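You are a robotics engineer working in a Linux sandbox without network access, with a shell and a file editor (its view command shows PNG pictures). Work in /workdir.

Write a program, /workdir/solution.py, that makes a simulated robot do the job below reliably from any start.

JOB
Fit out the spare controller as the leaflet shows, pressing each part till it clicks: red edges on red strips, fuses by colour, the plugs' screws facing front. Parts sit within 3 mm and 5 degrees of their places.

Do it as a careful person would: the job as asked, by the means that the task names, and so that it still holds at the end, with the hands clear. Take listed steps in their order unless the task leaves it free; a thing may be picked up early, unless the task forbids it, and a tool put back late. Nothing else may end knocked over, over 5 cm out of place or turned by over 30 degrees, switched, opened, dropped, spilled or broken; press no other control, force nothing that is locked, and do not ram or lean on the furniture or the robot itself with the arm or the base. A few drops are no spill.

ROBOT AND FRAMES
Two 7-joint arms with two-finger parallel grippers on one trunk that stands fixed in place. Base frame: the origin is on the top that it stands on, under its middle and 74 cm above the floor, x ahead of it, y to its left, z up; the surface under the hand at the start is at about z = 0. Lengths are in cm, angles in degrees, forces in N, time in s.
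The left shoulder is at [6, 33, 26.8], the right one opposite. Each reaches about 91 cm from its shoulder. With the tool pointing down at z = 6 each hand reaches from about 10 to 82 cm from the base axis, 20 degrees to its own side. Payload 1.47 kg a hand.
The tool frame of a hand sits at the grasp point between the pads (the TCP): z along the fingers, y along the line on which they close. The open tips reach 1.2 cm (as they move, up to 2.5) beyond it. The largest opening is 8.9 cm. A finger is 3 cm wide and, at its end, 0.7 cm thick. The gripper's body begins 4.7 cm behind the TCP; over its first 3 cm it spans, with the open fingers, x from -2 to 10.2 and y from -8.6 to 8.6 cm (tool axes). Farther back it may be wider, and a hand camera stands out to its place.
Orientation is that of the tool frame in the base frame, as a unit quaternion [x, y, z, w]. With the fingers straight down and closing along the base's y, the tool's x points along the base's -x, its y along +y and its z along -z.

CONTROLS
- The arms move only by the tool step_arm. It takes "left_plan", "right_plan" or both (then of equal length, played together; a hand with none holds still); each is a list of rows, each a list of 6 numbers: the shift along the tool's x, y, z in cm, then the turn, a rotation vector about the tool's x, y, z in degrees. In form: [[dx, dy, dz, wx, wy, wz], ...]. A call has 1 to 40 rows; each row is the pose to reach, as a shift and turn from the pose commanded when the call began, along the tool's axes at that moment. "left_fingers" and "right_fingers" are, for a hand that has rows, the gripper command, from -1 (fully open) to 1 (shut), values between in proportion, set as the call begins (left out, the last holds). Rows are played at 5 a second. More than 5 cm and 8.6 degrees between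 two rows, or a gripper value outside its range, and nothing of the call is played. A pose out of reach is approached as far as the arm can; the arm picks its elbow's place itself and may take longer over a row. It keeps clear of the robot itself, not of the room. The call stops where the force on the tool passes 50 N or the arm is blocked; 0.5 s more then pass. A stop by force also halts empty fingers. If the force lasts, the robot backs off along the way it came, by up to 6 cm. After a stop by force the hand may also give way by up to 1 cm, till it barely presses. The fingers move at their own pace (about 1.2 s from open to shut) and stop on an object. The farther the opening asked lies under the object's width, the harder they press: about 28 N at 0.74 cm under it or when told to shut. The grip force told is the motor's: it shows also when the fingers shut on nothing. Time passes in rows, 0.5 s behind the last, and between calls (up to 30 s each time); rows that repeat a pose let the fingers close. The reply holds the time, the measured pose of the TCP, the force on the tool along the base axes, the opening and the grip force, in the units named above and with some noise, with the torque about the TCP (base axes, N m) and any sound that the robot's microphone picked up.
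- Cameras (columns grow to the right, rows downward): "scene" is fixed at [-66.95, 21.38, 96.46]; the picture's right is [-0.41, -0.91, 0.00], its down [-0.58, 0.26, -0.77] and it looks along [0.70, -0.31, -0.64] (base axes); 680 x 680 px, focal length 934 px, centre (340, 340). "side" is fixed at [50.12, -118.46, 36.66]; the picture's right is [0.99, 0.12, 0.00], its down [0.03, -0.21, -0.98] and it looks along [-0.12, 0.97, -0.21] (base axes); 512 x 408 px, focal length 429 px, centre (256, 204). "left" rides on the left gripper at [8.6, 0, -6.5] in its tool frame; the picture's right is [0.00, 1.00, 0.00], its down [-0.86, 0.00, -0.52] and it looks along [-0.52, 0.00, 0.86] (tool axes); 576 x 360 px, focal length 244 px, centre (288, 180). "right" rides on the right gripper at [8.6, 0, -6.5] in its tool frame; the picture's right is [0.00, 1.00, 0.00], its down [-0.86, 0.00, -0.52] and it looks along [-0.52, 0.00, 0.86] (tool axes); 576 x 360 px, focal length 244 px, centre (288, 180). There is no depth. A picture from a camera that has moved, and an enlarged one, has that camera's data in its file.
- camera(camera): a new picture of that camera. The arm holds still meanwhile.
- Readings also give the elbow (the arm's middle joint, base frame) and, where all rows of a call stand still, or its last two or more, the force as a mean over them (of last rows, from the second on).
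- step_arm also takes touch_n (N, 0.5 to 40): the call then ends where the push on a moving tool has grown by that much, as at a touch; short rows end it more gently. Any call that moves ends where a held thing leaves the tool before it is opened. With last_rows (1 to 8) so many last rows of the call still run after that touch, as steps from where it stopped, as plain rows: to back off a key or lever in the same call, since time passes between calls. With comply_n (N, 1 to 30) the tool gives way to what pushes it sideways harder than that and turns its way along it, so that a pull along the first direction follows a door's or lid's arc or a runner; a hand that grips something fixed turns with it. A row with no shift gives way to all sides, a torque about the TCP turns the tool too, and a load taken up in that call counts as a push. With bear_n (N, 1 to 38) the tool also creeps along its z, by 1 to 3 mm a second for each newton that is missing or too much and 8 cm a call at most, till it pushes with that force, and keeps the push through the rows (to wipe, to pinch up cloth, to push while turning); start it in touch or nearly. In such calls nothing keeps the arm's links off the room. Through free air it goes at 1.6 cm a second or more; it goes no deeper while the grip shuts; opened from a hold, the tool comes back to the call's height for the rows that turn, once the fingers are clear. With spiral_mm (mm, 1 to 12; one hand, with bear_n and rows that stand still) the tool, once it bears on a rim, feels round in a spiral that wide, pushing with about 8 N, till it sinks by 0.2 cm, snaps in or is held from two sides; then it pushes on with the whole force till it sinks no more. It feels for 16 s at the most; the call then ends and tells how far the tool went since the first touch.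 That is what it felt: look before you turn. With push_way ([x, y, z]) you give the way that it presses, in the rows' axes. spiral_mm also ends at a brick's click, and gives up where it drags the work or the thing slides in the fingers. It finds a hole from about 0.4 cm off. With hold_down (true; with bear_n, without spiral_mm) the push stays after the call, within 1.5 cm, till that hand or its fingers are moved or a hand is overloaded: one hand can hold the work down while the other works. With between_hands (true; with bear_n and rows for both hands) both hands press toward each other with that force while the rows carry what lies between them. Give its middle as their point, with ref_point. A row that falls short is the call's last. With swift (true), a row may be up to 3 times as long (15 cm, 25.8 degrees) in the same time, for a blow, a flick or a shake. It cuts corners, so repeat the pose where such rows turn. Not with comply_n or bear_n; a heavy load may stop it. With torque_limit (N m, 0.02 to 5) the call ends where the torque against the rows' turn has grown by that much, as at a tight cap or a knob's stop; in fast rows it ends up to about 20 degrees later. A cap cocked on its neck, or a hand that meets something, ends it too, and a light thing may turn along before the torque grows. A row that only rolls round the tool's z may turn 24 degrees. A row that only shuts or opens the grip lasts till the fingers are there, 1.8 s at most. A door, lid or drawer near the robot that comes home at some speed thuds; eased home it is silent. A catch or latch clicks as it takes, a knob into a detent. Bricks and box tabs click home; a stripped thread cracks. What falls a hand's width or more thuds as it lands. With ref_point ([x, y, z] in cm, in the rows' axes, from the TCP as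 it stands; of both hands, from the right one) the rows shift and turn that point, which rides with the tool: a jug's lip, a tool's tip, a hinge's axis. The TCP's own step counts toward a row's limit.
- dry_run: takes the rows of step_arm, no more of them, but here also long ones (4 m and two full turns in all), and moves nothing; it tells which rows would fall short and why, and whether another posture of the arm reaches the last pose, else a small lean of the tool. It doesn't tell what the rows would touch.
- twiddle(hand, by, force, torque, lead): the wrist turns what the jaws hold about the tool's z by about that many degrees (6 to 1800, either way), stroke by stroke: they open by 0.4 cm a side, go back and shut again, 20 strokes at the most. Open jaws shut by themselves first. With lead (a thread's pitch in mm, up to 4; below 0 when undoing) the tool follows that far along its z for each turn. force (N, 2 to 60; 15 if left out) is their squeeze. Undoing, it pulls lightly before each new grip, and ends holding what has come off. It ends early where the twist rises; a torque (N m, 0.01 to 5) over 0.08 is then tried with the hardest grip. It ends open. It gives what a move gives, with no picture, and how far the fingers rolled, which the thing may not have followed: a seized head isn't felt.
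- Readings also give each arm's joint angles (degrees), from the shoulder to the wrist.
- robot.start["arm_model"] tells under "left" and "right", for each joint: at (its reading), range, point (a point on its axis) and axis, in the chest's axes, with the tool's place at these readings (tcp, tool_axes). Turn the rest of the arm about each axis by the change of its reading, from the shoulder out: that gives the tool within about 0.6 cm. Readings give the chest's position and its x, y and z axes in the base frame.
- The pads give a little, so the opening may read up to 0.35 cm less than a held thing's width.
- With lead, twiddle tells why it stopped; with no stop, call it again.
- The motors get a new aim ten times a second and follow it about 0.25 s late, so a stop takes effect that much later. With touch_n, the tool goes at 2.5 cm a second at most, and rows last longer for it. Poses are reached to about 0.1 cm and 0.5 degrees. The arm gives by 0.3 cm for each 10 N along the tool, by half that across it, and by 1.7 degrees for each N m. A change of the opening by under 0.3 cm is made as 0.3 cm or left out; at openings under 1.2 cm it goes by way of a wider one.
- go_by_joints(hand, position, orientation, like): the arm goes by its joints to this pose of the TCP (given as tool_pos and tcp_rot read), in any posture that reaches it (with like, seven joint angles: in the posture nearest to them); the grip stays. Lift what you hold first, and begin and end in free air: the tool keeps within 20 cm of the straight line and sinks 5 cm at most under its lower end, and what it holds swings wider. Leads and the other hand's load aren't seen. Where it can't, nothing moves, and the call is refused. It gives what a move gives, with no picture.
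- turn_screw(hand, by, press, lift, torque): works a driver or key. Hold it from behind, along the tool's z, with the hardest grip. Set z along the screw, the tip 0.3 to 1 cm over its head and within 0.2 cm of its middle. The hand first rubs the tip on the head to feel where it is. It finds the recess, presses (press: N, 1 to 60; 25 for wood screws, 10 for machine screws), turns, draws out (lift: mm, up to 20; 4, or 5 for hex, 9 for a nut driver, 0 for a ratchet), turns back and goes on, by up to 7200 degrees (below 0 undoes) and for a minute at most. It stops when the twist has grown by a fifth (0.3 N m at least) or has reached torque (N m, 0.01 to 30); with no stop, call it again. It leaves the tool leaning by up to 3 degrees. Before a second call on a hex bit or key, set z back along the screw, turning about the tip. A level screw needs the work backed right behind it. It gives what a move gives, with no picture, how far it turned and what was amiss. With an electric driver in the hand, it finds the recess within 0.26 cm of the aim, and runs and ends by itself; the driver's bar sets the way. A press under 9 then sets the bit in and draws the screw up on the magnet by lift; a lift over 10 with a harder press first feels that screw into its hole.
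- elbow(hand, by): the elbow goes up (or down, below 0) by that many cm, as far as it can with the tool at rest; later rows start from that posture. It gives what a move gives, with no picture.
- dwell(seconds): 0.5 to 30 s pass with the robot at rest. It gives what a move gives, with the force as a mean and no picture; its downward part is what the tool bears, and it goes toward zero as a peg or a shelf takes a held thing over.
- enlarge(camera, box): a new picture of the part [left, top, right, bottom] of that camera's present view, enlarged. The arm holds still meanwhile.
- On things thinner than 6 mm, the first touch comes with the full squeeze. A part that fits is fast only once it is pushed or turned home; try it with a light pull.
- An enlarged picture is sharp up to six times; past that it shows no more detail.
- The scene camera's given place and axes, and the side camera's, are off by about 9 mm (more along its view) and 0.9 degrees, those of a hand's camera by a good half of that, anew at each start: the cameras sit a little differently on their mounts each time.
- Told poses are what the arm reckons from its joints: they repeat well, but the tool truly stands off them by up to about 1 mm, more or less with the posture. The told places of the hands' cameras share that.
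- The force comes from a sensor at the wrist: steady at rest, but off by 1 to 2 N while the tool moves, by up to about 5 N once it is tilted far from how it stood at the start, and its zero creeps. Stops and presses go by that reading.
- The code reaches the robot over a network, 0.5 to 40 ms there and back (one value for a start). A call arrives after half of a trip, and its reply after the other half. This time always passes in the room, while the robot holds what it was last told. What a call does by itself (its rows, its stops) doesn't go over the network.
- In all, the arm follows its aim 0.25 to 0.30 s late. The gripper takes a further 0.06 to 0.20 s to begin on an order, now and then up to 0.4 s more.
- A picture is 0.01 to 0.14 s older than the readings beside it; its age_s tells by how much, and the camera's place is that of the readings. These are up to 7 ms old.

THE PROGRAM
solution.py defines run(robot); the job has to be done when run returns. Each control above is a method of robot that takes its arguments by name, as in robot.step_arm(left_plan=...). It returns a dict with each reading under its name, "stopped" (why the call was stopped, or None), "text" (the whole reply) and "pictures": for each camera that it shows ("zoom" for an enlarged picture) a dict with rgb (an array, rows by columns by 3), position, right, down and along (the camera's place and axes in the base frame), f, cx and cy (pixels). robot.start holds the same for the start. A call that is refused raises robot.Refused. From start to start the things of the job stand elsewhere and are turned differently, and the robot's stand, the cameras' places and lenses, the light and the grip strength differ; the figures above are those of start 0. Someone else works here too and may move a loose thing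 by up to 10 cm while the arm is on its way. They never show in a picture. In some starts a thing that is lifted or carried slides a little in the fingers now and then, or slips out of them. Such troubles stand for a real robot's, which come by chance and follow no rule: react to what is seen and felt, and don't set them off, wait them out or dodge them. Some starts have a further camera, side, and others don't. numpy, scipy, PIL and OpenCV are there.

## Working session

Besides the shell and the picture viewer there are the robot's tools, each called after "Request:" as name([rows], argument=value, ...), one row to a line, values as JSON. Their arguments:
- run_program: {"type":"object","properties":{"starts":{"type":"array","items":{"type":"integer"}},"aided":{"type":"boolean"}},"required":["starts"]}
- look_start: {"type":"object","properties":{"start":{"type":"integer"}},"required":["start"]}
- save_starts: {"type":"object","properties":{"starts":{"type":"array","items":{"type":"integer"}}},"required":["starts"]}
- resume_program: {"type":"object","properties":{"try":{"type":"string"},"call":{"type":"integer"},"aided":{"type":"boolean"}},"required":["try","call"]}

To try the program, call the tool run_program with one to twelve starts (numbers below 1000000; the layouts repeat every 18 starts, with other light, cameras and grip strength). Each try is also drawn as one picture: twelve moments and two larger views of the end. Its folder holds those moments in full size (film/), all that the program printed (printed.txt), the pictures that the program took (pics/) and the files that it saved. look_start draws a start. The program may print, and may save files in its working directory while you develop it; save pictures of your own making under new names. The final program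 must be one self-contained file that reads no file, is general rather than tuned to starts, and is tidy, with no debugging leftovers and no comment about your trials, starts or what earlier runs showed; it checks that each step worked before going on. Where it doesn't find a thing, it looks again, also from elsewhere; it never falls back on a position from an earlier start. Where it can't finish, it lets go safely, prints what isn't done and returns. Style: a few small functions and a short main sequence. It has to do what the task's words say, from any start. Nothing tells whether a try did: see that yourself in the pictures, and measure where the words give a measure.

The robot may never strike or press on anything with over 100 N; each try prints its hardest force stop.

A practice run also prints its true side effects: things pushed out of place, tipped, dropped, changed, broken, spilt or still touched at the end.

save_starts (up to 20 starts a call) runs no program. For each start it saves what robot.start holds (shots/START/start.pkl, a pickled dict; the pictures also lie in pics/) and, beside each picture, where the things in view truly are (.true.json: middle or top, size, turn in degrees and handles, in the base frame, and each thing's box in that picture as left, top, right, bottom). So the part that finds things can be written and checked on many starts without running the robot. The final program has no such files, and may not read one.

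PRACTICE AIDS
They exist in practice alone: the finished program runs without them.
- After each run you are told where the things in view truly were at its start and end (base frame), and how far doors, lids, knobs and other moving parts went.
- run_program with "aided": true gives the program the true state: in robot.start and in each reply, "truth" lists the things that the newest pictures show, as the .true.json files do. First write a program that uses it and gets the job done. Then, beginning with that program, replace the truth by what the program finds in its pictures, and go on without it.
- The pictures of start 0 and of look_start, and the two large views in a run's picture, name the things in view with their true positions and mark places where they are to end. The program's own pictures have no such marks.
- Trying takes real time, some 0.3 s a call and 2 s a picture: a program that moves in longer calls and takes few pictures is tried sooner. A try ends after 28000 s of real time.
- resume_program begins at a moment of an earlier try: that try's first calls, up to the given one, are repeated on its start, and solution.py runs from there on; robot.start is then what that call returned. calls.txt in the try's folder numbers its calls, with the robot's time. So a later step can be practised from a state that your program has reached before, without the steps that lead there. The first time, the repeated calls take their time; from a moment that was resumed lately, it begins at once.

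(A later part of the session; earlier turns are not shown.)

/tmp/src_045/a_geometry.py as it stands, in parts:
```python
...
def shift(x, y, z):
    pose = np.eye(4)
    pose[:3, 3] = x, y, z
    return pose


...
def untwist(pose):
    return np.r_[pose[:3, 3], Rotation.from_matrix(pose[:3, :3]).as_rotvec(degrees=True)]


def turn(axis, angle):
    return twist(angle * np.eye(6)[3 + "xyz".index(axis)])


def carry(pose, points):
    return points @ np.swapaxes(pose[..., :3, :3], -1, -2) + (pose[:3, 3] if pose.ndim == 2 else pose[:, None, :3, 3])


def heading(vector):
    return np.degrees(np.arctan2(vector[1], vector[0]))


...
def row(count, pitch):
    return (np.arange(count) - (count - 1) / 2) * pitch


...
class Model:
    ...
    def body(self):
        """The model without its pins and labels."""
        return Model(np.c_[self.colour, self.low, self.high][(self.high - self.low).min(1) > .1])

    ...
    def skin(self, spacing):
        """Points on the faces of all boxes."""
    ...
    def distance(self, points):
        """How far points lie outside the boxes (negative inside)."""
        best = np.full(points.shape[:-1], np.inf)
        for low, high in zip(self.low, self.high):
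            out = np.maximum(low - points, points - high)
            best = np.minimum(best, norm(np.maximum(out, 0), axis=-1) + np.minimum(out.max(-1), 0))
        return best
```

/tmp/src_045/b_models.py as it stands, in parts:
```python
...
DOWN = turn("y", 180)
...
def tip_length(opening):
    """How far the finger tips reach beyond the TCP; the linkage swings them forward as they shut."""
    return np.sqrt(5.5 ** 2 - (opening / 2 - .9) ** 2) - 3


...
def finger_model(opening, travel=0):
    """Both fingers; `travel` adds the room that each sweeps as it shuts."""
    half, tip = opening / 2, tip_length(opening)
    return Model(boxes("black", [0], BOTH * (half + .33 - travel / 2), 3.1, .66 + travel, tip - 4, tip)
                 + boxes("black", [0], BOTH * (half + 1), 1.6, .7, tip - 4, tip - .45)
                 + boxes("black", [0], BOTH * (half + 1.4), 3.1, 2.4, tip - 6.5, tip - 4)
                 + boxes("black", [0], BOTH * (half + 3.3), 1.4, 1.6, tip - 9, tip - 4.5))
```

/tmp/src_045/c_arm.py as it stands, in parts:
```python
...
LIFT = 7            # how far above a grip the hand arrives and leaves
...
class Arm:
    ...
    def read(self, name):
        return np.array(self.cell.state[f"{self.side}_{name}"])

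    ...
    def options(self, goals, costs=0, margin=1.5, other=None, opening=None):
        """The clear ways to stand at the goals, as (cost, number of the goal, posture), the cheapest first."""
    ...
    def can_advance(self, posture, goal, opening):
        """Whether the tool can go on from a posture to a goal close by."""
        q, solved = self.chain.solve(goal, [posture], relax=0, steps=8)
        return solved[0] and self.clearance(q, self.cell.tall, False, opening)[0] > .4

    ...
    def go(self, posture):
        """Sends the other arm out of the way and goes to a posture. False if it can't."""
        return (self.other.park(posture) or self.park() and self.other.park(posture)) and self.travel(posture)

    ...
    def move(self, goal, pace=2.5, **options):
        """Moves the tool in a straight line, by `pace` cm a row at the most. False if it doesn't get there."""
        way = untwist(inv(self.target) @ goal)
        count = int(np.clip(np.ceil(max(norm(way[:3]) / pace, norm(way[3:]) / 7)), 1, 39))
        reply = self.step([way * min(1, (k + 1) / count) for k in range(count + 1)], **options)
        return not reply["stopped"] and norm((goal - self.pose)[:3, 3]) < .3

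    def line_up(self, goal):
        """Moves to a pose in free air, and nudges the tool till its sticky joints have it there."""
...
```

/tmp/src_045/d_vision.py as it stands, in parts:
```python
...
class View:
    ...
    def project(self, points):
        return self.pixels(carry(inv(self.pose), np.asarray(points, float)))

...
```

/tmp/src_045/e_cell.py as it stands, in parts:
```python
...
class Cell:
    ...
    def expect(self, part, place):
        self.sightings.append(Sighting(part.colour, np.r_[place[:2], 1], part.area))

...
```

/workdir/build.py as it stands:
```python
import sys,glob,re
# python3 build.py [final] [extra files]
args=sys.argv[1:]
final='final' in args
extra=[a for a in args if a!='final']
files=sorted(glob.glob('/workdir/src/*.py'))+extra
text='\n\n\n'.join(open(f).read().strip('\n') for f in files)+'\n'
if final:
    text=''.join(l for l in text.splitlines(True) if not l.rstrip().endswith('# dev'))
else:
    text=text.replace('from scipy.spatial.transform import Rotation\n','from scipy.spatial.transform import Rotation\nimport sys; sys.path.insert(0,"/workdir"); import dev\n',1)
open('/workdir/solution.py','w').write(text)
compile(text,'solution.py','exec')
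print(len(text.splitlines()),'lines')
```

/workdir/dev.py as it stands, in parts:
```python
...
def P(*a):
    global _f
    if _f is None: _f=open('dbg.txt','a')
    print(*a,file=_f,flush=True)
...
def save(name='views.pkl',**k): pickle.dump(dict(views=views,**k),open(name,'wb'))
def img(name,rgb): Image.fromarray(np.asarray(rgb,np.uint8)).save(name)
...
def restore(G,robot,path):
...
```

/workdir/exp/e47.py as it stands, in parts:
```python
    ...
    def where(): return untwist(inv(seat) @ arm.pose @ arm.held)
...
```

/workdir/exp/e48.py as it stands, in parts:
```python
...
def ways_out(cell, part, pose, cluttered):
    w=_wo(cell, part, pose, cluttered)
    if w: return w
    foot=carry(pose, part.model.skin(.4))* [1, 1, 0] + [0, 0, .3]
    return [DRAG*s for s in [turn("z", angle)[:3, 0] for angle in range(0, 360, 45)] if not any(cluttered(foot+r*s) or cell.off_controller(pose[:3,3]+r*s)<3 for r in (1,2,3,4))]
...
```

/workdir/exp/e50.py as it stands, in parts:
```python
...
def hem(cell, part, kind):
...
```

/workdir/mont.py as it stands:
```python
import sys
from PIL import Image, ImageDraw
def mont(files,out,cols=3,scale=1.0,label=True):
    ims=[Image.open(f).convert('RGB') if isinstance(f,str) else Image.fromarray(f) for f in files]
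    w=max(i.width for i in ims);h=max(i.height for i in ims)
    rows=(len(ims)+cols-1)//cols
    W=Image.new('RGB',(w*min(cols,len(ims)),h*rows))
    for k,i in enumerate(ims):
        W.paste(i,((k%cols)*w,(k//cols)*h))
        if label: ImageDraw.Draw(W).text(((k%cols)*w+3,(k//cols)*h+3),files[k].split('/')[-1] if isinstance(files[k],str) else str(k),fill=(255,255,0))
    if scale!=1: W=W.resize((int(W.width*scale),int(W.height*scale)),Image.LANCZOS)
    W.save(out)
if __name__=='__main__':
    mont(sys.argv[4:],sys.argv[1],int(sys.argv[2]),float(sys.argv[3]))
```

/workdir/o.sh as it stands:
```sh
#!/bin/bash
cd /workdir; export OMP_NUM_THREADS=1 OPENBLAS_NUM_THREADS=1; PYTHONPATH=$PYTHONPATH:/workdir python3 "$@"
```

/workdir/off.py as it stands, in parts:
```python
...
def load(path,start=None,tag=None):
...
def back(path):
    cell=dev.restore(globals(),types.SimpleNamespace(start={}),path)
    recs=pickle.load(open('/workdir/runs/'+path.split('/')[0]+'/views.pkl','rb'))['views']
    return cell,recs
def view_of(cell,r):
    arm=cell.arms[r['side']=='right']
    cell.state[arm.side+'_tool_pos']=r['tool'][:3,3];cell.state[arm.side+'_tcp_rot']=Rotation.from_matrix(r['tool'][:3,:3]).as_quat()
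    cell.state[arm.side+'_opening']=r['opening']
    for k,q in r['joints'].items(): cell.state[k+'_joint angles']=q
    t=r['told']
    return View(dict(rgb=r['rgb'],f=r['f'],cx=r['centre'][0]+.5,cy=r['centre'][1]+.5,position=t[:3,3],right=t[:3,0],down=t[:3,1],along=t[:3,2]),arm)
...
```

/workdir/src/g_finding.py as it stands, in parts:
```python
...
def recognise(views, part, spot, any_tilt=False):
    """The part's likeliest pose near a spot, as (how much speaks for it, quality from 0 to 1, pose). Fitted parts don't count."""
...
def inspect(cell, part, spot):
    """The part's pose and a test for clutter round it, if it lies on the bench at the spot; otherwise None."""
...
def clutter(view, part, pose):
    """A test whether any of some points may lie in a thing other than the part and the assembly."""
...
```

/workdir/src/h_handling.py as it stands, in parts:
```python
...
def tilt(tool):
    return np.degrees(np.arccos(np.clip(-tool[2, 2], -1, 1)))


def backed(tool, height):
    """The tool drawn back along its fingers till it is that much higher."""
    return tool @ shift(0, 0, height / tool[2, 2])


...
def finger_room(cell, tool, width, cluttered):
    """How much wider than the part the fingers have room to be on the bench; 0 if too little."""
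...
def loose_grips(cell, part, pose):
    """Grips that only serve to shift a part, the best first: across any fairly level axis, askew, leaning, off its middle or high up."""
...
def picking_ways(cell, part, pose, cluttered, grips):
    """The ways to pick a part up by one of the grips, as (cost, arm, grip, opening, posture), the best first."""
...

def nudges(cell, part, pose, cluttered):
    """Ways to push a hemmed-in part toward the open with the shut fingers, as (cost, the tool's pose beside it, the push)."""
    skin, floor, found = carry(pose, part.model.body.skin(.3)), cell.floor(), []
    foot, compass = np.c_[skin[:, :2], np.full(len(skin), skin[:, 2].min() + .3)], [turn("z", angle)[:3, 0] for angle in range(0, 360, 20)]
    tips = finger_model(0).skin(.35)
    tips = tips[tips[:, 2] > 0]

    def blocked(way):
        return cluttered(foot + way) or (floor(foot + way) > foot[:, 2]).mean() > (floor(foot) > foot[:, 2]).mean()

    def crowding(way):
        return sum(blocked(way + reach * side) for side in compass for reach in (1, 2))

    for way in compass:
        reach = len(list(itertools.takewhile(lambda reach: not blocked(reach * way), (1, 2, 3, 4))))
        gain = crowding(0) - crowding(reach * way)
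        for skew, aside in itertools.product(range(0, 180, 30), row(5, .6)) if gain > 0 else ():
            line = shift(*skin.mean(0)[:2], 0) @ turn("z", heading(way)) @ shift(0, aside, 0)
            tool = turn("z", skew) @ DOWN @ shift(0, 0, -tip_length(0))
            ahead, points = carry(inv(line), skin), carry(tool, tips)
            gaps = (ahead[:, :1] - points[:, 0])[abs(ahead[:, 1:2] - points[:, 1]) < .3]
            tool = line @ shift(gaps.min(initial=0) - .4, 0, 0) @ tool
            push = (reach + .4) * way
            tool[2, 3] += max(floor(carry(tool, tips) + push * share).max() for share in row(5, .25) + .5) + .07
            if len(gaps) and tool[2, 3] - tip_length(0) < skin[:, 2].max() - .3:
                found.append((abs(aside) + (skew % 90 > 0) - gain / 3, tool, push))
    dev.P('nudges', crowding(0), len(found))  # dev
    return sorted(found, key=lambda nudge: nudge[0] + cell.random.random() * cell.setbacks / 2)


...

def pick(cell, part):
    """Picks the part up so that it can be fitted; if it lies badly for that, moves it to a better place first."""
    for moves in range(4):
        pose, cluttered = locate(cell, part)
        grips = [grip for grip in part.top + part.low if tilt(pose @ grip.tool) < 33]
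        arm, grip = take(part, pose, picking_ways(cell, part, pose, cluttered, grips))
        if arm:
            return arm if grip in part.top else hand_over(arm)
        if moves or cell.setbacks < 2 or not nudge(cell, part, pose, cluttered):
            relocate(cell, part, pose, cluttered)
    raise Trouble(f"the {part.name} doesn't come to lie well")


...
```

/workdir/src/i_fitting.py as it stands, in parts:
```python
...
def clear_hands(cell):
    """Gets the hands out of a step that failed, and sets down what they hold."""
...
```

```bash
cd /workdir && cat > t3.py <<'EOF'
from off import *
out={}
for s in (48,50):
    cell,recs=back('053_start%d/ck08hover'%s)
    for a in cell.arms: a.part=None
    part=cell.parts[7]
    L=[r for r in recs if r.get('part')=='red fuse']
    idx=[i for i,r in enumerate(L) if r['tag']=='wide']
    cases=[]
    for i in (idx[-1],idx[-5]):
        w=L[i];ps=[r for r in L[i+1:i+3] if r['tag']=='part']
        views=[view_of(cell,r) for r in ps]
        dev.P=lambda *a:None
        _,q,pose=recognise(views,part,ps[0]['spot'])
        print(s,q,untwist(pose))
        cases.append((w,pose))
    out[s]=cases
pickle.dump(out,open('/tmp/hem.pkl','wb'))
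EOF
./o.sh t3.py
cat > t4.py <<'EOF'
from off import *
import time
out=pickle.load(open('/tmp/hem.pkl','rb'));n=0
for s,cases in out.items():
    cell=dev.restore(globals(),types.SimpleNamespace(start={}),'053_start%d/ck08hover'%s)
    for a in cell.arms: a.part=None
    part=cell.parts[7];cell.setbacks=2
    for w,pose in cases:
        v=view_of(cell,w);cl=clutter(v,part,pose)
        mid=carry(pose,part.model.middle)
        rel,B=cell.tall[1]
        print('---',s,mid,'relief dist',rel.distance(carry(inv(B),np.array([mid+[0,0,h] for h in (0,3,6,10,15)]))))
        t=time.time();G=loose_grips(cell,part,pose);ok=[g for g in G if finger_room(cell,pose@g.tool,g.width,cl)]
        print(len(G),len(ok),len(picking_ways(cell,part,pose,cl,ok)))
        N=nudges(cell,part,pose,cl)
        N=[n for n in N if not any(cl(carry(n[1], finger_model(0).skin(.35)) + n[2] * share) for share in (0, .5, 1))]
        R=[]
        for c,tool,push in N:
            tools=[tool,tool@turn('z',180)]
            R.append((sum(len(a.options([backed(x,LIFT) for x in tools],0,.8,False,1)) for a in cell.arms),sum(a.can_advance(q,tools[k],1) and a.can_advance(q,shift(*push)@tools[k],1) for a in cell.arms for _,k,q in a.options([backed(x,LIFT) for x in tools],0,.8,False,1))))
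        print(len(N),R[:20])
        im=v.rgb.copy()
        for c,T,p in N[:1]:
            for q in v.project(carry(T,finger_model(0).skin(.35)[finger_model(0).skin(.35)[:,2]>2.3])): cv2.circle(im,tuple(q.astype(int)),1,(0,255,255))
            a,b=v.project(np.array([T[:3,3]*[1,1,0],T[:3,3]*[1,1,0]+p])).astype(int);cv2.arrowedLine(im,tuple(a),tuple(b),(255,0,255))
        dev.img('v/n%d.png'%n,im);n+=1
EOF
./o.sh t4.py; python3 mont.py v/m.png 2 1.4 v/n0.png v/n1.png v/n2.png v/n3.png
```

```text
48 0.9291823506355286 [ 49.15  -10.909   0.178  90.387 -49.033  94.259]
48 0.9120620489120483 [ 49.148 -10.917   0.198  91.378 -49.271  93.931]
50 0.9243454933166504 [ 40.476   0.948   0.19   47.976 -77.413  49.338]
50 0.8560277223587036 [ 40.019  -0.879   0.19   18.59  -86.071  20.438]
--- 48 [ 49.661 -11.7     0.219] relief dist [1.115 1.194 2.437 4.269 6.491]
318 2 0
nudges 15 270
15 [(10, np.int64(0)), (28, np.int64(0)), (14, np.int64(0)), (26, np.int64(0)), (28, np.int64(0)), (13, np.int64(0)), (14, np.int64(0)), (14, np.int64(0)), (14, np.int64(0)), (28, np.int64(0)), (13, np.int64(0)), (11, np.int64(0)), (13, np.int64(0)), (26, np.int64(0)), (28, np.int64(0))]
--- 48 [ 49.664 -11.706   0.226] relief dist [1.117 1.198 2.441 4.273 6.495]
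332 0 0
nudges 14 270
15 [(28, np.int64(0)), (26, np.int64(0)), (28, np.int64(0)), (14, np.int64(0)), (28, np.int64(0)), (10, np.int64(0)), (13, np.int64(0)), (11, np.int64(0)), (13, np.int64(0)), (14, np.int64(0)), (13, np.int64(0)), (14, np.int64(0)), (28, np.int64(0)), (14, np.int64(0)), (26, np.int64(0))]
--- 50 [40.048  0.109  0.233] relief dist [1.642 1.724 2.82  4.459 6.524]
312 0 0
nudges 11 180
2 [(0, 0), (28, np.int64(0))]
--- 50 [39.165 -1.278  0.232] relief dist [3.246 3.299 4.267 5.892 7.977]
308 18 0
nudges 13 180
6 [(31, np.int64(0)), (31, np.int64(13)), (32, np.int64(0)), (34, np.int64(32)), (34, np.int64(17)), (34, np.int64(16))]
```

View /workdir/v/m.png

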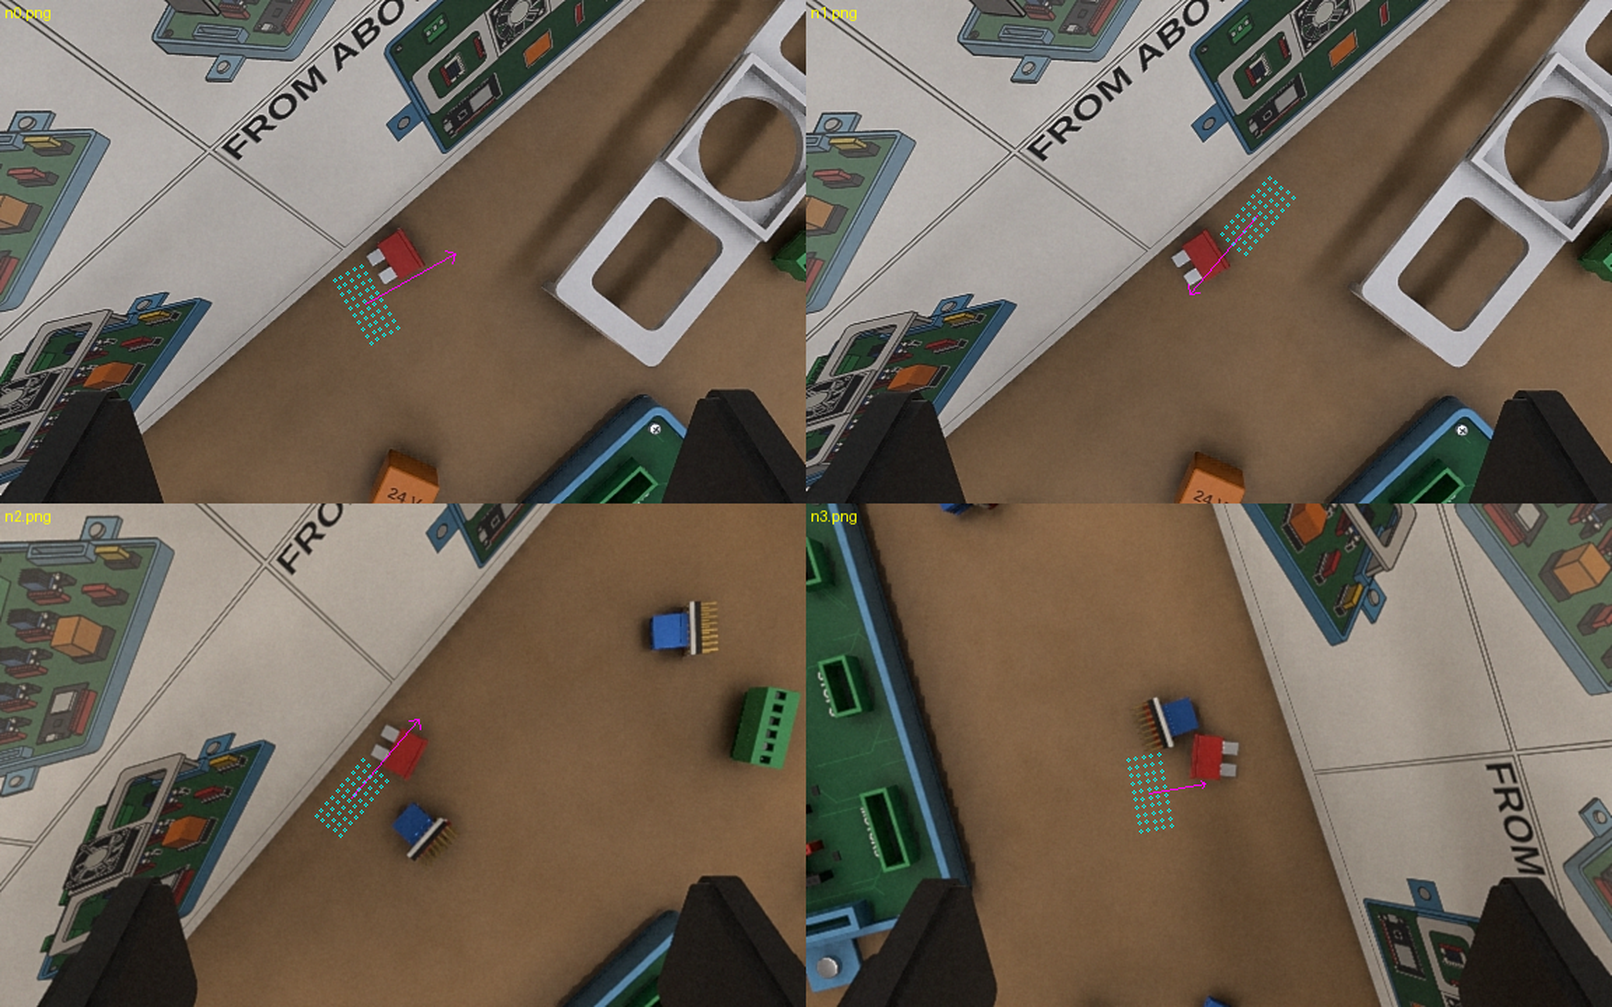

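```bash
cd /workdir && cat > /tmp/e.py <<'EOF'
import re
s=open('/workdir/src/h_handling.py').read()
a=s.index('def nudges(');b=s.index('def pick(cell')
new='''def ways_out(cell, foot, cluttered):
    """The pushes that take a part, given by points on its foot, farther from the things round it, as (gain, push)."""
    floor, compass = cell.floor(), [turn("z", angle)[:3, 0] for angle in range(0, 360, 20)]

    def blocked(way):
        return cluttered(foot + way) or (floor(foot + way) > foot[:, 2]).mean() > (floor(foot) > foot[:, 2]).mean()

    def crowding(way):
        room = min(model.distance(carry(inv(pose), foot + way)).min() for model, pose in cell.tall)
        return sum(blocked(way + reach * side) for side in compass for reach in (1, 2)) + 3 * max(0, 3 - room)

    pushes = [way * len(list(itertools.takewhile(lambda reach: not blocked(reach * way), (1, 2, 3, 4)))) for way in compass]
    gains = crowding(0) - np.array([crowding(push) for push in pushes])
    return [(gain, push) for gain, push in zip(gains, pushes) if gain > 0]


def nudges(cell, part, pose, cluttered):
    """Ways to push a hemmed-in part toward the open with the shut fingers, as (cost, the tool's pose beside it, the push)."""
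    skin, floor, found = carry(pose, part.model.body.skin(.3)), cell.floor(), []
    fingers = finger_model(0).skin(.35) - [0, 0, tip_length(0)]
    tips, leans = fingers[fingers[:, 2] > -2], [turn("x", lean) for lean in (0, 15, -15)] + [turn("y", lean) for lean in (5, -5)]
    for gain, push in ways_out(cell, np.c_[skin[:, :2], np.full(len(skin), skin[:, 2].min() + .3)], cluttered):
        for skew, lean, aside in itertools.product(range(0, 180, 30), leans, row(7, .55)):
            line, slant = shift(*skin.mean(0)[:2], 0) @ turn("z", heading(push)) @ shift(0, aside, 0), turn("z", skew) @ lean @ DOWN
            ahead, points = carry(inv(line), skin), carry(slant, tips)
            gaps = np.where(abs(ahead[:, 1:2] - points[:, 1]) < .3, ahead[:, :1] - points[:, 0], np.inf).min(0)
            start = line @ shift(min(gaps.min(), 0) - .4, 0, 0) @ slant
            path = np.vstack([carry(start, tips) + push * share for share in (0, .5, 1)])
            start[2, 3] += (floor(path) - path[:, 2]).max() + .07
            bearing = np.isfinite(gaps) & (carry(start, tips)[:, 2] < skin[:, 2].max() - .25)
            if bearing.any() and not any(cluttered(carry(start, fingers) + push * share) for share in (0, .5, 1)):
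                cost = abs(points[bearing, 1].mean() + aside) + (skew % 90 > 0) + tilt(slant) / 15 - gain / 3
                found.append((cost, start @ shift(0, 0, -tip_length(0)), push * (1 + .4 / norm(push))))
    dev.P('nudges', len(found))  # dev
    return sorted(found, key=lambda nudge: nudge[0] + cell.random.random() * cell.setbacks / 2)


def nudge(cell, part, pose, cluttered):
    """Pushes a part that lies hemmed in toward the open. False if there is no way to."""
    for _, beside, push in nudges(cell, part, pose, cluttered):
        for arm, tool in itertools.product(cell.arms, (beside, beside @ turn("z", 180))):
            ways = arm.options([backed(tool, LIFT)], 0, .8, False, 1)[:2]
            if any(arm.can_advance(q, tool, 1) and arm.can_advance(q, shift(*push) @ tool, 1) and arm.go(q) for _, _, q in ways):
                arm.fingers(0)
                arm.line_up(backed(tool, 2.5))
                arm.move(backed(tool, -.2), pace=.25, touch_n=2)
                dev.P('nudge', arm.side, untwist(tool).round(1), push.round(1), arm.pose[2, 3] - tool[2, 3], tilt(tool))  # dev
                if arm.pose[2, 3] < tool[2, 3] + .3:
                    arm.move(shift(0, 0, .1) @ arm.target)
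                    arm.move(shift(*push) @ arm.target, pace=.25, touch_n=6)
                    arm.move(shift(*-.3 * push / norm(push)) @ arm.target)
                arm.move(backed(arm.target, LIFT), pace=1.5)
                cell.expect(part, carry(pose, part.model.middle) + push * .7)
                return True
    return False


'''
open('/workdir/src/h_handling.py','w').write(s[:a]+new+s[b:])
EOF
python3 /tmp/e.py; python3 build.py
cat > t4.py <<'EOF'
from off import *
import time
out=pickle.load(open('/tmp/hem.pkl','rb'));n=0
recs=pickle.load(open('/tmp/rf51.pkl','rb'))
wides=[r for r in recs if r['tag']=='wide'];hov=[r for r in recs if r['tag']=='hover']
out={'053_start%d/ck08hover'%s:c for s,c in out.items()}
out['045_start51/ck07']=[(wides[w],hov[h]['pose']) for w,h in ((1,1),(5,4),(6,5),(7,6))]
for s,cases in out.items():
    cell=dev.restore(globals(),types.SimpleNamespace(start={}),s)
    for a in cell.arms: a.part=None
    part=cell.parts[7];cell.setbacks=2
    for w,pose in cases:
        v=view_of(cell,w);cl=clutter(v,part,pose)
        mid=carry(pose,part.model.middle)
        t=time.time()
        N=nudges(cell,part,pose,cl);t1=time.time()-t
        got=None
        for i,(c,beside,push) in enumerate(N):
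            if any(arm.can_advance(q,tool,1) and arm.can_advance(q,shift(*push)@tool,1) for arm,tool in itertools.product(cell.arms,(beside,beside@turn('z',180))) for _,_,q in arm.options([backed(tool,LIFT)],0,.8,False,1)[:2]):
                got=(c,beside,push);break
        print(s,mid,len(N),i,got and ('%.1f'%c,push,round(tilt(beside))),'%.1f %.1f'%(t1,time.time()-t))
        im=v.rgb.copy()
        for c,T,p in [got]*bool(got):
            F=carry(T,finger_model(0).skin(.35))
            for q in v.project(F[F[:,2]<.35]): cv2.circle(im,tuple(q.astype(int)),1,(0,255,255))
            o=F[F[:,2]<.35].mean(0)
            a,b=v.project(np.array([o,o+p])).astype(int);cv2.arrowedLine(im,tuple(a),tuple(b),(255,0,255))
        dev.img('v/n%d.png'%n,im);n+=1
EOF
./o.sh t4.py; python3 mont.py v/m.png 3 1 v/n[0-7].png
```

```text
1764 lines
nudges 131
053_start48/ck08hover [ 49.661 -11.7     0.219] 131 45 ('-2.9', array([ 2.2  , -3.811,  0.   ]), 5) 1.6 3.3
nudges 131
053_start48/ck08hover [ 49.664 -11.706   0.226] 131 48 ('-2.8', array([-3.371,  2.828,  0.   ]), 5) 1.6 3.3
nudges 6
053_start50/ck08hover [40.048  0.109  0.233] 6 5 None 1.4 1.6
nudges 0
053_start50/ck08hover [39.165 -1.278  0.232] 0 5 None 0.8 0.8
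nudges 3
045_start51/ck07 [ 21.345 -24.001   0.258] 3 0 ('1.7', array([3.371, 2.828, 0.   ]), 5) 2.0 2.0
nudges 210
045_start51/ck07 [39.189 -1.061  0.235] 210 43 ('-2.9', array([-2.2  , -3.811,  0.   ]), 5) 2.6 4.3
nudges 188
045_start51/ck07 [39.491 -2.91   0.231] 188 41 ('-3.5', array([-2.2  , -3.811,  0.   ]), 5) 2.7 4.5
nudges 134
045_start51/ck07 [39.804 -5.174  0.217] 134 55 ('-2.1', array([-0.764,  4.333,  0.   ]), 15) 2.9 5.4
```

View /workdir/v/m.png

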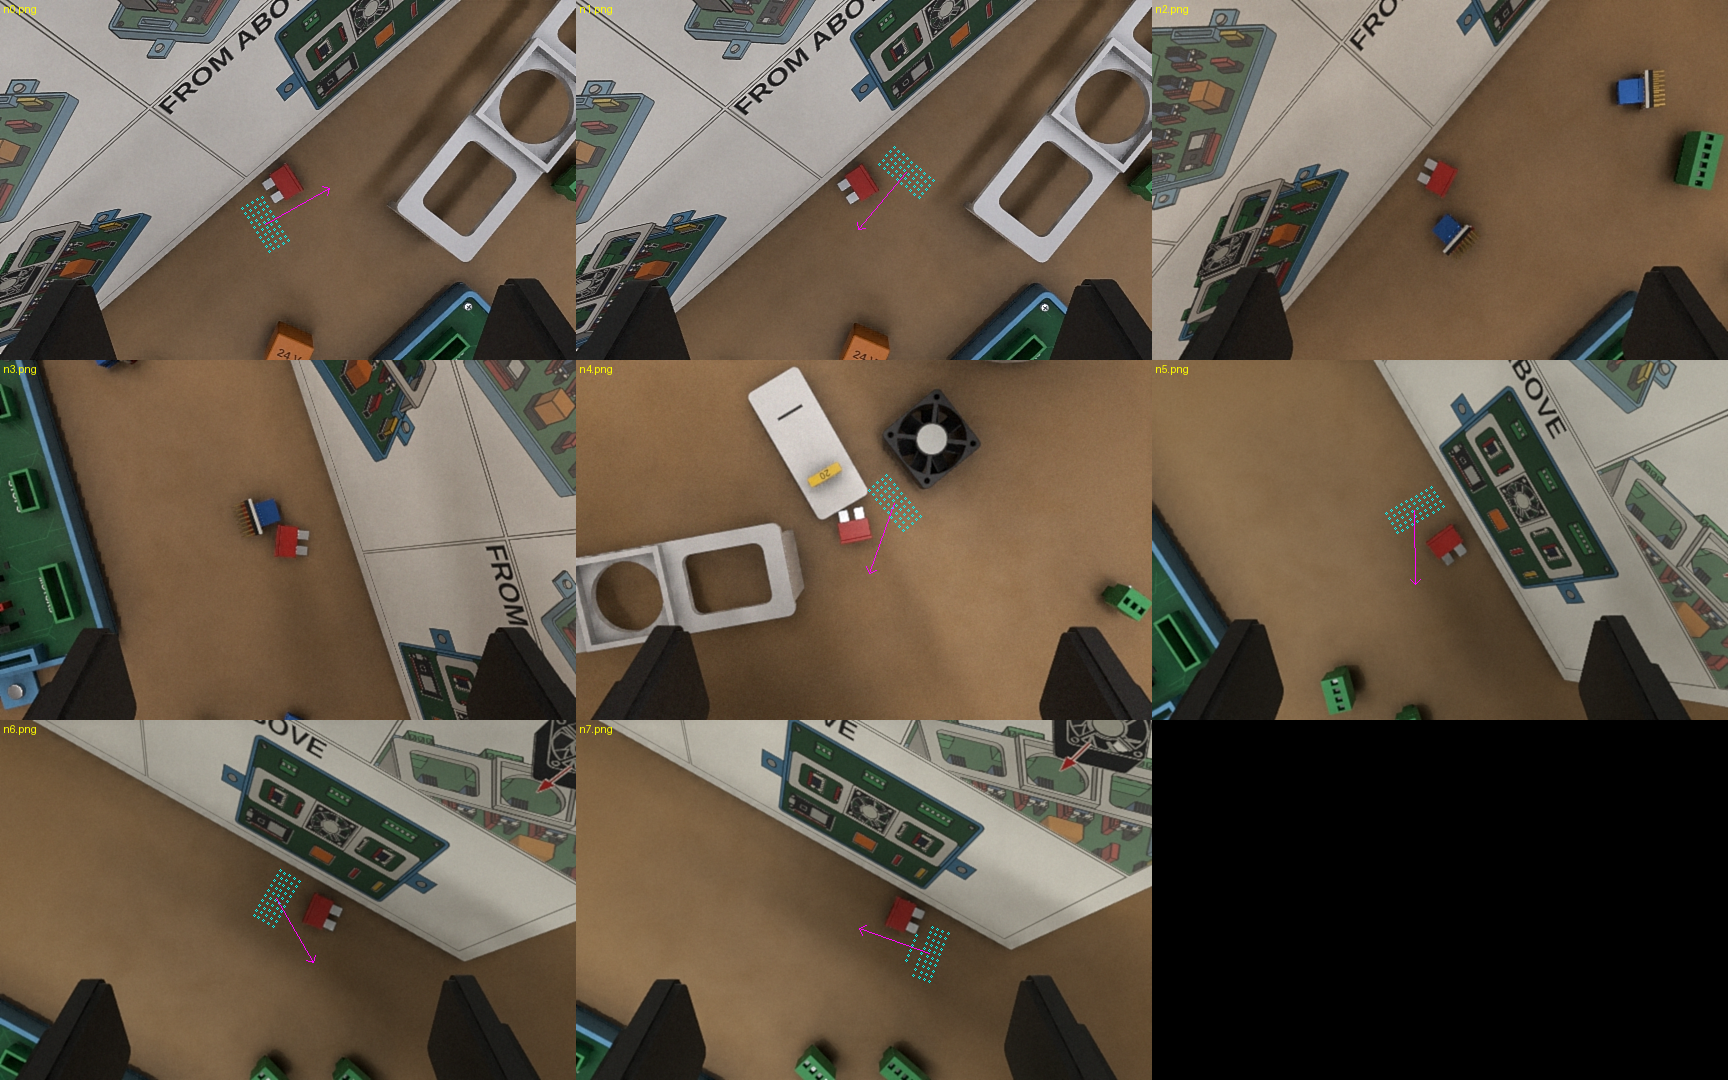

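```bash
cd /workdir && grep -n "#[0-9]* t=19[0-9]\|#[0-9]* t=21[0-9]" runs/053_start48/dbg.txt runs/053_start50/dbg.txt | cut -c1-200; awk 'NR>=118 && NR<=140' runs/053_start48/calls.txt | cut -c1-110; grep -n " 24[0-9]\.[0-9]" runs/053_start50/calls.txt | cut -c1-100 | head
```

```text
runs/053_start48/dbg.txt:82:   ~ step_arm #159 t=195.2 ['stopped in row 1 (right hand): the held thing left the tool; the commanded pose is now the measured ']
runs/053_start48/dbg.txt:84:   ~ step_arm #160 t=196.3 ['heard: thud']
runs/053_start50/dbg.txt:124:   ~ go_by_joints #175 t=216.3 ['heard: thud', 'stopped (right hand): the held thing left the tool; the commanded pose is now the measured one']
118 138.8 s enlarge
119 142.8 s go_by_joints
120 144.4 s step_arm
121 146.5 s go_by_joints
122 146.5 s enlarge
123 148.4 s go_by_joints
124 148.4 s camera
125 148.5 s enlarge
126 148.5 s enlarge
127 148.6 s enlarge
128 148.6 s enlarge
129 151.0 s go_by_joints
130 151.8 s step_arm
131 153.4 s go_by_joints
132 155.4 s go_by_joints
133 155.5 s enlarge
134 155.7 s enlarge
135 157.5 s go_by_joints
136 157.5 s enlarge
137 161.6 s step_arm
138 164.4 s go_by_joints
139 166.6 s go_by_joints
140 168.2 s go_by_joints
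197:197 241.5 s go_by_joints
198:198 243.3 s go_by_joints
199:199 243.4 s enlarge
200:200 243.5 s enlarge
201:201 246.1 s go_by_joints
202:202 246.1 s enlarge
```

```bash
cd /workdir && awk 'NR>=157 && NR<=185' runs/053_start48/calls.txt | tr '\n' ';'; cat > exp/e51.py <<'EOF'
def run(robot):
    cell = dev.restore(globals(), robot, '053_start48/ck08hover')
    for a in cell.arms: a.part=None; a.target=a.pose
    part=cell.parts[7]
    cell.expect(part,np.array([49.6,-11.7,0]))
    for cell.setbacks in range(2,8):
        try:
            clear_hands(cell)
            arm=pick(cell,part);dev.P('RES picked',cell.setbacks);break
        except Trouble as t: dev.P('TROUBLE',t)
    dev.save()
EOF
python3 build.py exp/e51.py
```

```text
157 192.5 s step_arm;158 194.1 s step_arm;159 195.2 s step_arm;160 196.3 s step_arm;161 197.5 s step_arm;162 199.5 s step_arm;163 202.2 s go_by_joints;164 204.1 s go_by_joints;165 206.0 s go_by_joints;166 208.1 s go_by_joints;167 210.1 s go_by_joints;168 211.1 s go_by_joints;169 211.1 s enlarge;170 212.0 s step_arm;171 213.3 s go_by_joints;172 213.3 s enlarge;173 213.5 s enlarge;174 215.1 s go_by_joints;175 215.2 s enlarge;176 217.8 s step_arm;177 219.8 s go_by_joints;178 219.8 s enlarge;179 219.9 s enlarge;180 221.7 s go_by_joints;181 221.8 s enlarge;182 225.8 s step_arm;183 226.5 s step_arm;184 227.3 s step_arm;185 228.7 s go_by_joints;1777 lines
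```

Request:
resume_program(try="053_start48", call=162)

```text
start 48: the program ran to its end; ended at 859 s after 265 calls; force stops 0; side effects: none; picture: runs/054_start48/film.png
truly, at the start (base frame, cm): stepper driver middle [20.4, 8.6, 0.7], turned -162.0 degrees; stepper driver middle [26.0, 11.6, 0.7], turned 45.0 degrees; stepper driver middle [16.7, -20.1, 0.7], turned -112.0 degrees; stepper driver middle [16.6, -11.3, 0.7], turned 132.0 degrees; stepper driver middle [32.5, 9.5, 0.7], turned -79.0 degrees; processor board middle [36.0, -4.8, 0.7], turned -113.0 degrees; relay middle [39.4, -11.9, 0.9], turned 66.0 degrees; red fuse middle [50.4, -43.8, 1.4], turned -37.0 degrees; yellow fuse middle [38.4, -35.2, 0.2], turned -97.0 degrees; small terminal plug middle [53.7, -35.2, 0.7], turned -112.0 degrees; medium terminal plug middle [40.3, -39.3, 1.1], turned -29.0 degrees; large terminal plug middle [50.4, -28.9, 1.1], turned -46.0 degrees; fan bridge middle [54.0, -24.4, 2.2], turned -37.0 degrees; fan middle [59.9, -41.7, 0.8], turned 142.0 degrees; controller leaflet middle [57.1, -3.5, 13.3], turned -49.0 degrees; fuse holder middle [48.8, -42.6, 0.6], turned -37.0 degrees
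truly, at the end (base frame, cm): stepper driver middle [20.4, 8.6, 0.7], turned -162.0 degrees; stepper driver middle [26.0, 11.6, 0.7], turned 45.0 degrees; stepper driver middle [16.7, -20.1, 0.7], turned -112.0 degrees; stepper driver middle [16.6, -11.3, 0.7], turned 132.0 degrees; stepper driver middle [32.5, 9.5, 0.7], turned -79.0 degrees; processor board middle [36.0, -4.8, 0.7], turned -113.0 degrees; relay middle [39.4, -11.9, 0.9], turned 66.0 degrees; red fuse middle [47.6, -8.1, 0.2], turned 129.0 degrees; yellow fuse middle [38.4, -35.2, 0.2], turned -97.0 degrees; small terminal plug middle [53.7, -35.2, 0.7], turned -112.0 degrees; medium terminal plug middle [40.3, -39.3, 1.1], turned -29.0 degrees; large terminal plug middle [50.4, -28.9, 1.1], turned -46.0 degrees; fan bridge middle [54.0, -24.4, 2.2], turned -37.0 degrees; fan middle [59.9, -41.7, 0.8], turned 142.0 degrees; controller leaflet middle [57.5, -3.4, 13.3], turned -49.0 degrees; fuse holder middle [48.8, -42.6, 0.6], turned -37.0 degrees
```

```bash
cd /workdir && grep -v "guess" runs/054_start48/dbg.txt | cut -c1-200 | head -80
```

```text
strays [[34.1, -14.4, 2.2]] [1.3 0.8]
stray [0. 0. 0. 0. 0. 0.] quality 0.00
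inspect right [ 49.9 -12.    1. ] red fuse quality 0.92 t=245 False
ways []
nudges 114
nudge left [ 50.8 -14.5   2.6 -74.1 159.    3.2] [-3.4  2.8  0. ] -0.11172424290209015 4.999999999999919
strays [[33.5, -22.0, 2.2], [32.5, -16.2, 2.2], [30.8, -12.9, 2.2], [30.8, -24.2, 2.2], [40.1, -27.2, 2.2], [34.1, -14.4, 2.2], [24.1, -20.2, 2.2], [25.8, -14.9, 2.2]] [ 0.3  1.3  0.6  5.8  0.3 61.   
stray [ 32.9 -24.1   1.5 -83.5 -58.8 -84.5] quality 0.03
stray [ 32.2 -15.5   2.3  -4.4 116.6 -65.5] quality 0.00
inspect right [47.6 -9.6  1. ] red fuse quality 0.95 t=339 False
ways []
ways []
ways []
TROUBLE no hand can get at the red fuse
strays [[33.0, -21.2, 2.2], [39.7, -27.3, 2.2], [30.7, -24.3, 2.2], [26.6, -13.8, 2.2], [25.7, -14.9, 2.2], [36.2, -17.0, 2.2], [40.5, -21.3, 2.2]] [ 13.3   4.7 125.1   0.6   0.7   0.3   3.1   0.4   0
stray [ 33.8 -20.9   2.1  84.9 -35.  111.6] quality 0.30
stray [ 39.4 -28.2   0.4 -20.   40.7 132.1] quality 0.00
inspect right [47.7 -9.6  1. ] red fuse quality 0.87 t=404 False
ways []
nudges 149
nudge left [ 48.1 -12.2   2.6 -72.9 156.3 -20.6] [-3.4  2.8  0. ] -0.16402524539277685 15.000000000000018
strays [[33.8, -23.5, 2.2], [37.8, -21.5, 2.2], [28.9, -24.5, 2.2], [26.9, -17.7, 2.2], [33.5, -17.1, 2.2], [30.8, -12.9, 2.2], [30.7, -24.1, 2.2], [24.2, -20.4, 2.2], [34.1, -14.3, 2.2], [24.5, -19.0
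stray [  33.4  -24.4    2.7   68.8 -131.8   68.9] quality 0.05
stray [  36.4  -22.     1.8 -108.7  -81.4 -110.8] quality 0.01
inspect right [46.4 -7.6  1. ] red fuse quality 0.85 t=497 False
ways []
ways []
ways []
TROUBLE no hand can get at the red fuse
strays [[33.0, -21.2, 2.2], [39.6, -27.6, 2.2], [30.7, -24.3, 2.2], [34.1, -14.4, 2.2], [25.8, -14.9, 2.2], [26.5, -13.6, 2.2], [33.2, -21.1, 2.2]] [  8.5   3.6 114.1   0.6   3.4   0.4   0.3   0.5   0
stray [ 33.5 -21.    2.   89.9 -23.4 110.6] quality 0.11
stray [ 37.5 -28.    2.3  41.9  76.1  83.8] quality 0.00
inspect right [ 49.9 -12.    1. ] red fuse quality 0.01 t=557 False
inspect right [46.5 -7.6  1. ] red fuse quality 0.89 t=564 False
ways []
nudges 90
nudge left [ 43.4  -6.5   2.6  -0.  178.5  23.5] [ 2.2 -3.8  0. ] -0.16402524539277685 15.000000000000018
strays [[33.0, -21.1, 2.2], [39.5, -27.6, 2.2], [30.8, -24.3, 2.2], [25.7, -14.9, 2.2], [26.6, -13.6, 2.2], [39.9, -20.8, 2.2], [36.1, -16.9, 2.2], [33.3, -21.1, 2.2]] [ 12.6   3.7 115.7   0.5   0.3  
stray [ 34.  -20.8   3.2   7.  142.2 -58.3] quality 0.10
stray [ 37.8 -27.8   1.9 -49.5  29.7 -62.5] quality 0.01
inspect right [47.9 -8.6  1. ] red fuse quality 0.89 t=658 False
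ways []
ways []
ways []
TROUBLE no hand can get at the red fuse
strays [[33.1, -21.3, 2.2], [39.7, -27.3, 2.2], [30.7, -24.3, 2.2], [26.5, -13.7, 2.2], [25.7, -14.9, 2.2], [36.1, -16.9, 2.2]] [  8.8   5.  123.1   4.1   0.7   3.4   0.8   1.4   5.4  18.6  21.4   1.1
stray [ 33.4 -21.2   3.   92.1  11.7  68.7] quality 0.10
stray [ 39.6 -28.2   0.4 -26.2 -15.8 -27.6] quality 0.00
inspect right [47.8 -8.5  1. ] red fuse quality 0.87 t=723 False
ways []
nudges 64
ways []
ways []
TROUBLE no hand can get at the red fuse
strays [[35.9, -22.3, 2.2], [29.9, -25.6, 2.2], [24.5, -20.0, 2.2], [33.3, -17.2, 2.2], [26.6, -17.5, 2.2], [30.8, -12.8, 2.2], [30.8, -24.1, 2.2], [31.0, -15.0, 2.2], [34.1, -14.4, 2.2], [40.2, -27.2
stray [  35.8  -23.2    3.   -53.4 -160.4   52.7] quality 0.02
stray [  30.7  -24.6    2.2   87.1   41.7 -114.9] quality 0.10
inspect right [47.8 -8.4  1. ] red fuse quality 0.88 t=788 False
ways []
nudges 69
ways []
ways []
TROUBLE no hand can get at the red fuse
strays [[33.1, -21.2, 2.2], [39.7, -27.3, 2.2], [30.7, -24.3, 2.2], [26.2, -14.2, 2.2], [40.5, -21.3, 2.2]] [ 13.3   5.2 129.    0.9   0.3   0.4   3.6   0.6   0.6   1.3   5.9   0.5  13.7  22.2   2.6  
stray [ 33.7 -20.9   2.1  84.8 -34.9 111.6] quality 0.24
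stray [  39.9  -28.8    1.1   41.3  -68.6 -137.4] quality 0.02
inspect right [47.8 -8.4  1. ] red fuse quality 0.86 t=859 False
ways []
nudges 67
ways []
ways []
TROUBLE no hand can get at the red fuse
```

```bash
cd /workdir && awk '/===== red fuse/,/===== yellow/' runs/045_start51/dbg.txt | grep -v "guess\|stray\|ways \[\]" | cut -c1-190 | head -120; cat /tmp/loose.py | head -40
```

```text
===== red fuse t=1130.8 cpu 281
inspect left [ 21.2 -23.    1. ] red fuse quality 0.93 t=1152 False
ways ['4.2 l loose 1.4', '4.4 l loose 1.4', '4.6 l loose 1.4', '4.6 l loose 1.4']
hover left [ 0.    0.   -0.02  0.13  0.28  0.05] share 0.86 tilt 13
table at -0.009526221384012601
   ~ step_arm #733 t=1170.5 ['stopped in row 1 (left hand): the held thing left the tool; the commanded pose is now the measured o']
grasp 0.68 1.88 0.6 [-0.1 -0.2  0.5]
TROUBLE red fuse the fingers missed the red fuse t=1172
inspect left [ 21.5 -23.7   1. ] red fuse quality 0.92 t=1201 False
ways ['10.8 l loose 1.4', '12.0 r loose 1.4']
hover left [-0.01 -0.01  0.   -0.1   0.59  0.  ] share 0.93 tilt 52
table at -0.07832554815144155
grasp 0.73 1.959603457228321 0.0 [-0.1 -0.1  0.1]
TROUBLE red fuse the fingers missed the red fuse t=1226
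inspect left [ 22.1 -23.9   1. ] red fuse quality 0.84 t=1254 False
ways ['2.8 l loose 1.4', '3.3 l loose 1.4', '3.4 l loose 1.4', '3.6 l loose 1.4']
hover left [ 0.    0.05 -0.05 -0.17 -0.1   0.1 ] share 0.73 tilt 0
table at 0.00167501116677915
grasp 1.87 1.8799999999999994 28.2 [ 0.  -0.3  0.2]
put down [ 24. -12.   0.] 0 49
inspect left [ 23.9 -11.4   1. ] red fuse quality 0.91 t=1313 False
ways ['2.6 l low 1.4', '3.6 l low 1.4', '4.4 r low 1.4', '5.5 r low 1.4']
hover left [-0.01 -0.02 -0.03  0.    0.41 -0.2 ] share 0.90 tilt 1
table at 0.011232323776267261
grasp 1.8 1.8 20.0 [ 0.2 -0.2 -0.1]
REFUSED left [ 67.5  14.9   2.1 121.6  -0.9  44.  126.8] [ 38.692   2.504   4.409 142.998 -32.881  -9.474  54.112]
   ~ go_by_joints #840 t=1343.3 ['heard: thud', 'stopped (left hand): the held thing left the tool; the commanded pose is now the measured one']
TROUBLE red fuse the red fuse slipped out of the fingers t=1343
inspect right [39.2 -0.7  1. ] red fuse quality 0.79 t=1381 False
ways ['8.6 r loose 1.4', '8.6 l loose 1.4', '8.7 r loose 1.4', '9.3 r loose 1.4']
hover right [-0.   -0.01 -0.03 -0.04 -0.16  0.25] share 0.84 tilt 2
table at 0.02619334119049599
   ~ step_arm #878 t=1404.6 ['stopped in row 1 (right hand): the held thing left the tool; the commanded pose is now the measured ']
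grasp 0.73 1.8849999999999993 0.7 [ 1.7 -1.2  2.1]
TROUBLE red fuse the fingers missed the red fuse t=1406
inspect right [39.5 -2.5  1. ] red fuse quality 0.85 t=1424 False
ways ['8.1 r loose 1.4', '8.7 l loose 1.4', '9.0 r loose 1.4', '9.2 l loose 1.4']
hover right [ 0.   -0.05 -0.03 -0.15 -0.24  0.25] share 0.86 tilt 3
table at 0.03773242880617911
   ~ step_arm #901 t=1443.8 ['stopped in row 1 (right hand): the held thing left the tool; the commanded pose is now the measured ']
grasp 0.64 1.8849999999999996 0.1 [ 1.5 -0.6  2.3]
TROUBLE red fuse the fingers missed the red fuse t=1445
inspect right [39.8 -4.7  1. ] red fuse quality 0.85 t=1462 False
ways ['9.4 l loose 1.4', '10.2 r loose 1.4']
hover left [ 0.01 -0.04 -0.05 -0.19 -0.34 -0.11] share 0.88 tilt 3
table at -0.02085470793147559
   ~ step_arm #930 t=1491.2 ['stopped in row 1 (left hand): the held thing left the tool; the commanded pose is now the measured o']
grasp 0.59 1.8849999999999993 0.2 [0.  0.7 1.5]
TROUBLE red fuse the fingers missed the red fuse t=1493
inspect right [40.2 -6.9  1. ] red fuse quality 0.81 t=1516 False
TROUBLE red fuse no hand can get at the red fuse t=1516
inspect right [40.2 -7.   1. ] red fuse quality 0.83 t=1538 False
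TROUBLE red fuse no hand can get at the red fuse t=1538
inspect right [40.2 -7.   1. ] red fuse quality 0.86 t=1559 False
TROUBLE red fuse no hand can get at the red fuse t=1559
inspect right [40.2 -7.   1. ] red fuse quality 0.84 t=1588 False
TROUBLE red fuse no hand can get at the red fuse t=1588
import glob,re,os
for d in sorted(glob.glob('/workdir/runs/03[89]*')+glob.glob('/workdir/runs/04[05]*')+glob.glob('/workdir/runs/05*')):
    if not os.path.exists(d+'/dbg.txt'): continue
    L=open(d+'/dbg.txt').read().splitlines();part='bridge0';spot=''
    for i,l in enumerate(L):
        if l.startswith('====='): part=l[6:l.index(' t=')]
        if l.startswith('inspect'): spot=re.search(r'\[(.*?)\]',l).group(1)
        if l.startswith('stray '): spot='STRAY '+re.search(r'\[(.*?)\]',l).group(1)
        if l.startswith('ways') and 'loose' in l:
            nxt=[m for m in L[i+1:i+60] if m.startswith(('hover','grasp','TROUBLE','put down','ways'))]
            h=next((m for m in nxt[:1] if m.startswith('hover')),'');g=next((m for m in nxt[:2] if m.startswith('grasp')),'')
            end=next((m for m in nxt if m.startswith(('TROUBLE','put down','ways'))),'')
            print(os.path.basename(d)[2:],'%-16s'%part,l.split("'")[1],h[h.find('tilt'):],' '.join(x[:4] for x in g.split()[1:3]),'|','OK' if end.startswith('put') else end[8+len(part):][:34],'|',' '.join(spot.split()))
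        if 'no hand can' in l: print('     ',os.path.basename(d),l[:70],spot)
```

```bash
cd /workdir && cat > exp/e52.py <<'EOF'
def run(robot):
    cell = dev.restore(globals(), robot, '053_start48/ck08hover')
    for a in cell.arms: a.part=None; a.target=a.pose
    part=cell.parts[7]
    clear_hands(cell)
    spot=np.array([49.6,-11.7,1]);out=-np.array([.755,.656,0]);home=spot+out*4
    for t in range(12):
        got=inspect(cell,part,spot)
        if not got: dev.P('RES lost');break
        pose,cl=got;mid=carry(pose,part.model.middle)
        if t: dev.P('RES moved %.1f of 3, across %.1f'%((mid-last)@way/3,norm(np.cross(mid-last,way/3))),'turn',untwist(pose@inv(lastpose))[3:].round())
        last,lastpose=mid,pose
        side=pose[:3,1]*[1,1,0];side/=norm(side)
        if side@(home-mid)<0: side=-side
        way=3*side
        done=False
        for aside in (.9,1.2,1.5) if t else (.9,1.2,1.5,1.7):
          for lean in (0,4):
            base=shift(*(mid+side*aside)[:2],0)@turn('z',heading(side))@turn('y',lean)@DOWN@shift(0,0,-tip_length(1.9))
            for tool in (base,base@turn('z',180)):
              for arm in cell.arms:
                if done: break
                for _,_,q in arm.options([backed(tool,LIFT)],0,.8,False,2.9)[:2]:
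                    if arm.can_advance(q,tool,2.9):
                        arm.fingers(2.9)
                        if arm.go(q): done=(arm,tool,aside,lean);break
        if not done: dev.P('RES no way');break
        arm,tool,aside,lean=done
        arm.line_up(backed(tool,2.5));arm.move(backed(tool,-.35),pace=.25,touch_n=2)
        up=(.07,.02)[t%2];under=(.1,.0,.2)[t//2%3]
        arm.move(shift(0,0,up)@arm.target)
        arm.fingers(1.885-under)
        dev.P('RES pinch',aside,lean,'up',up,'under',under,arm.opening,arm.read('finger_force'),arm.read('wrist_force'))
        ok=arm.move(shift(*way)@arm.target,pace=.3,touch_n=6)
        dev.P('RES drag',ok,arm.opening,arm.read('finger_force'),arm.read('wrist_force'))
        arm.fingers(2.9);arm.move(backed(arm.target,LIFT),pace=1.5)
        spot=(mid+way*.6)*[1,1,0]+[0,0,1]
    dev.save()
EOF
python3 build.py exp/e52.py
```

```text
1804 lines
```

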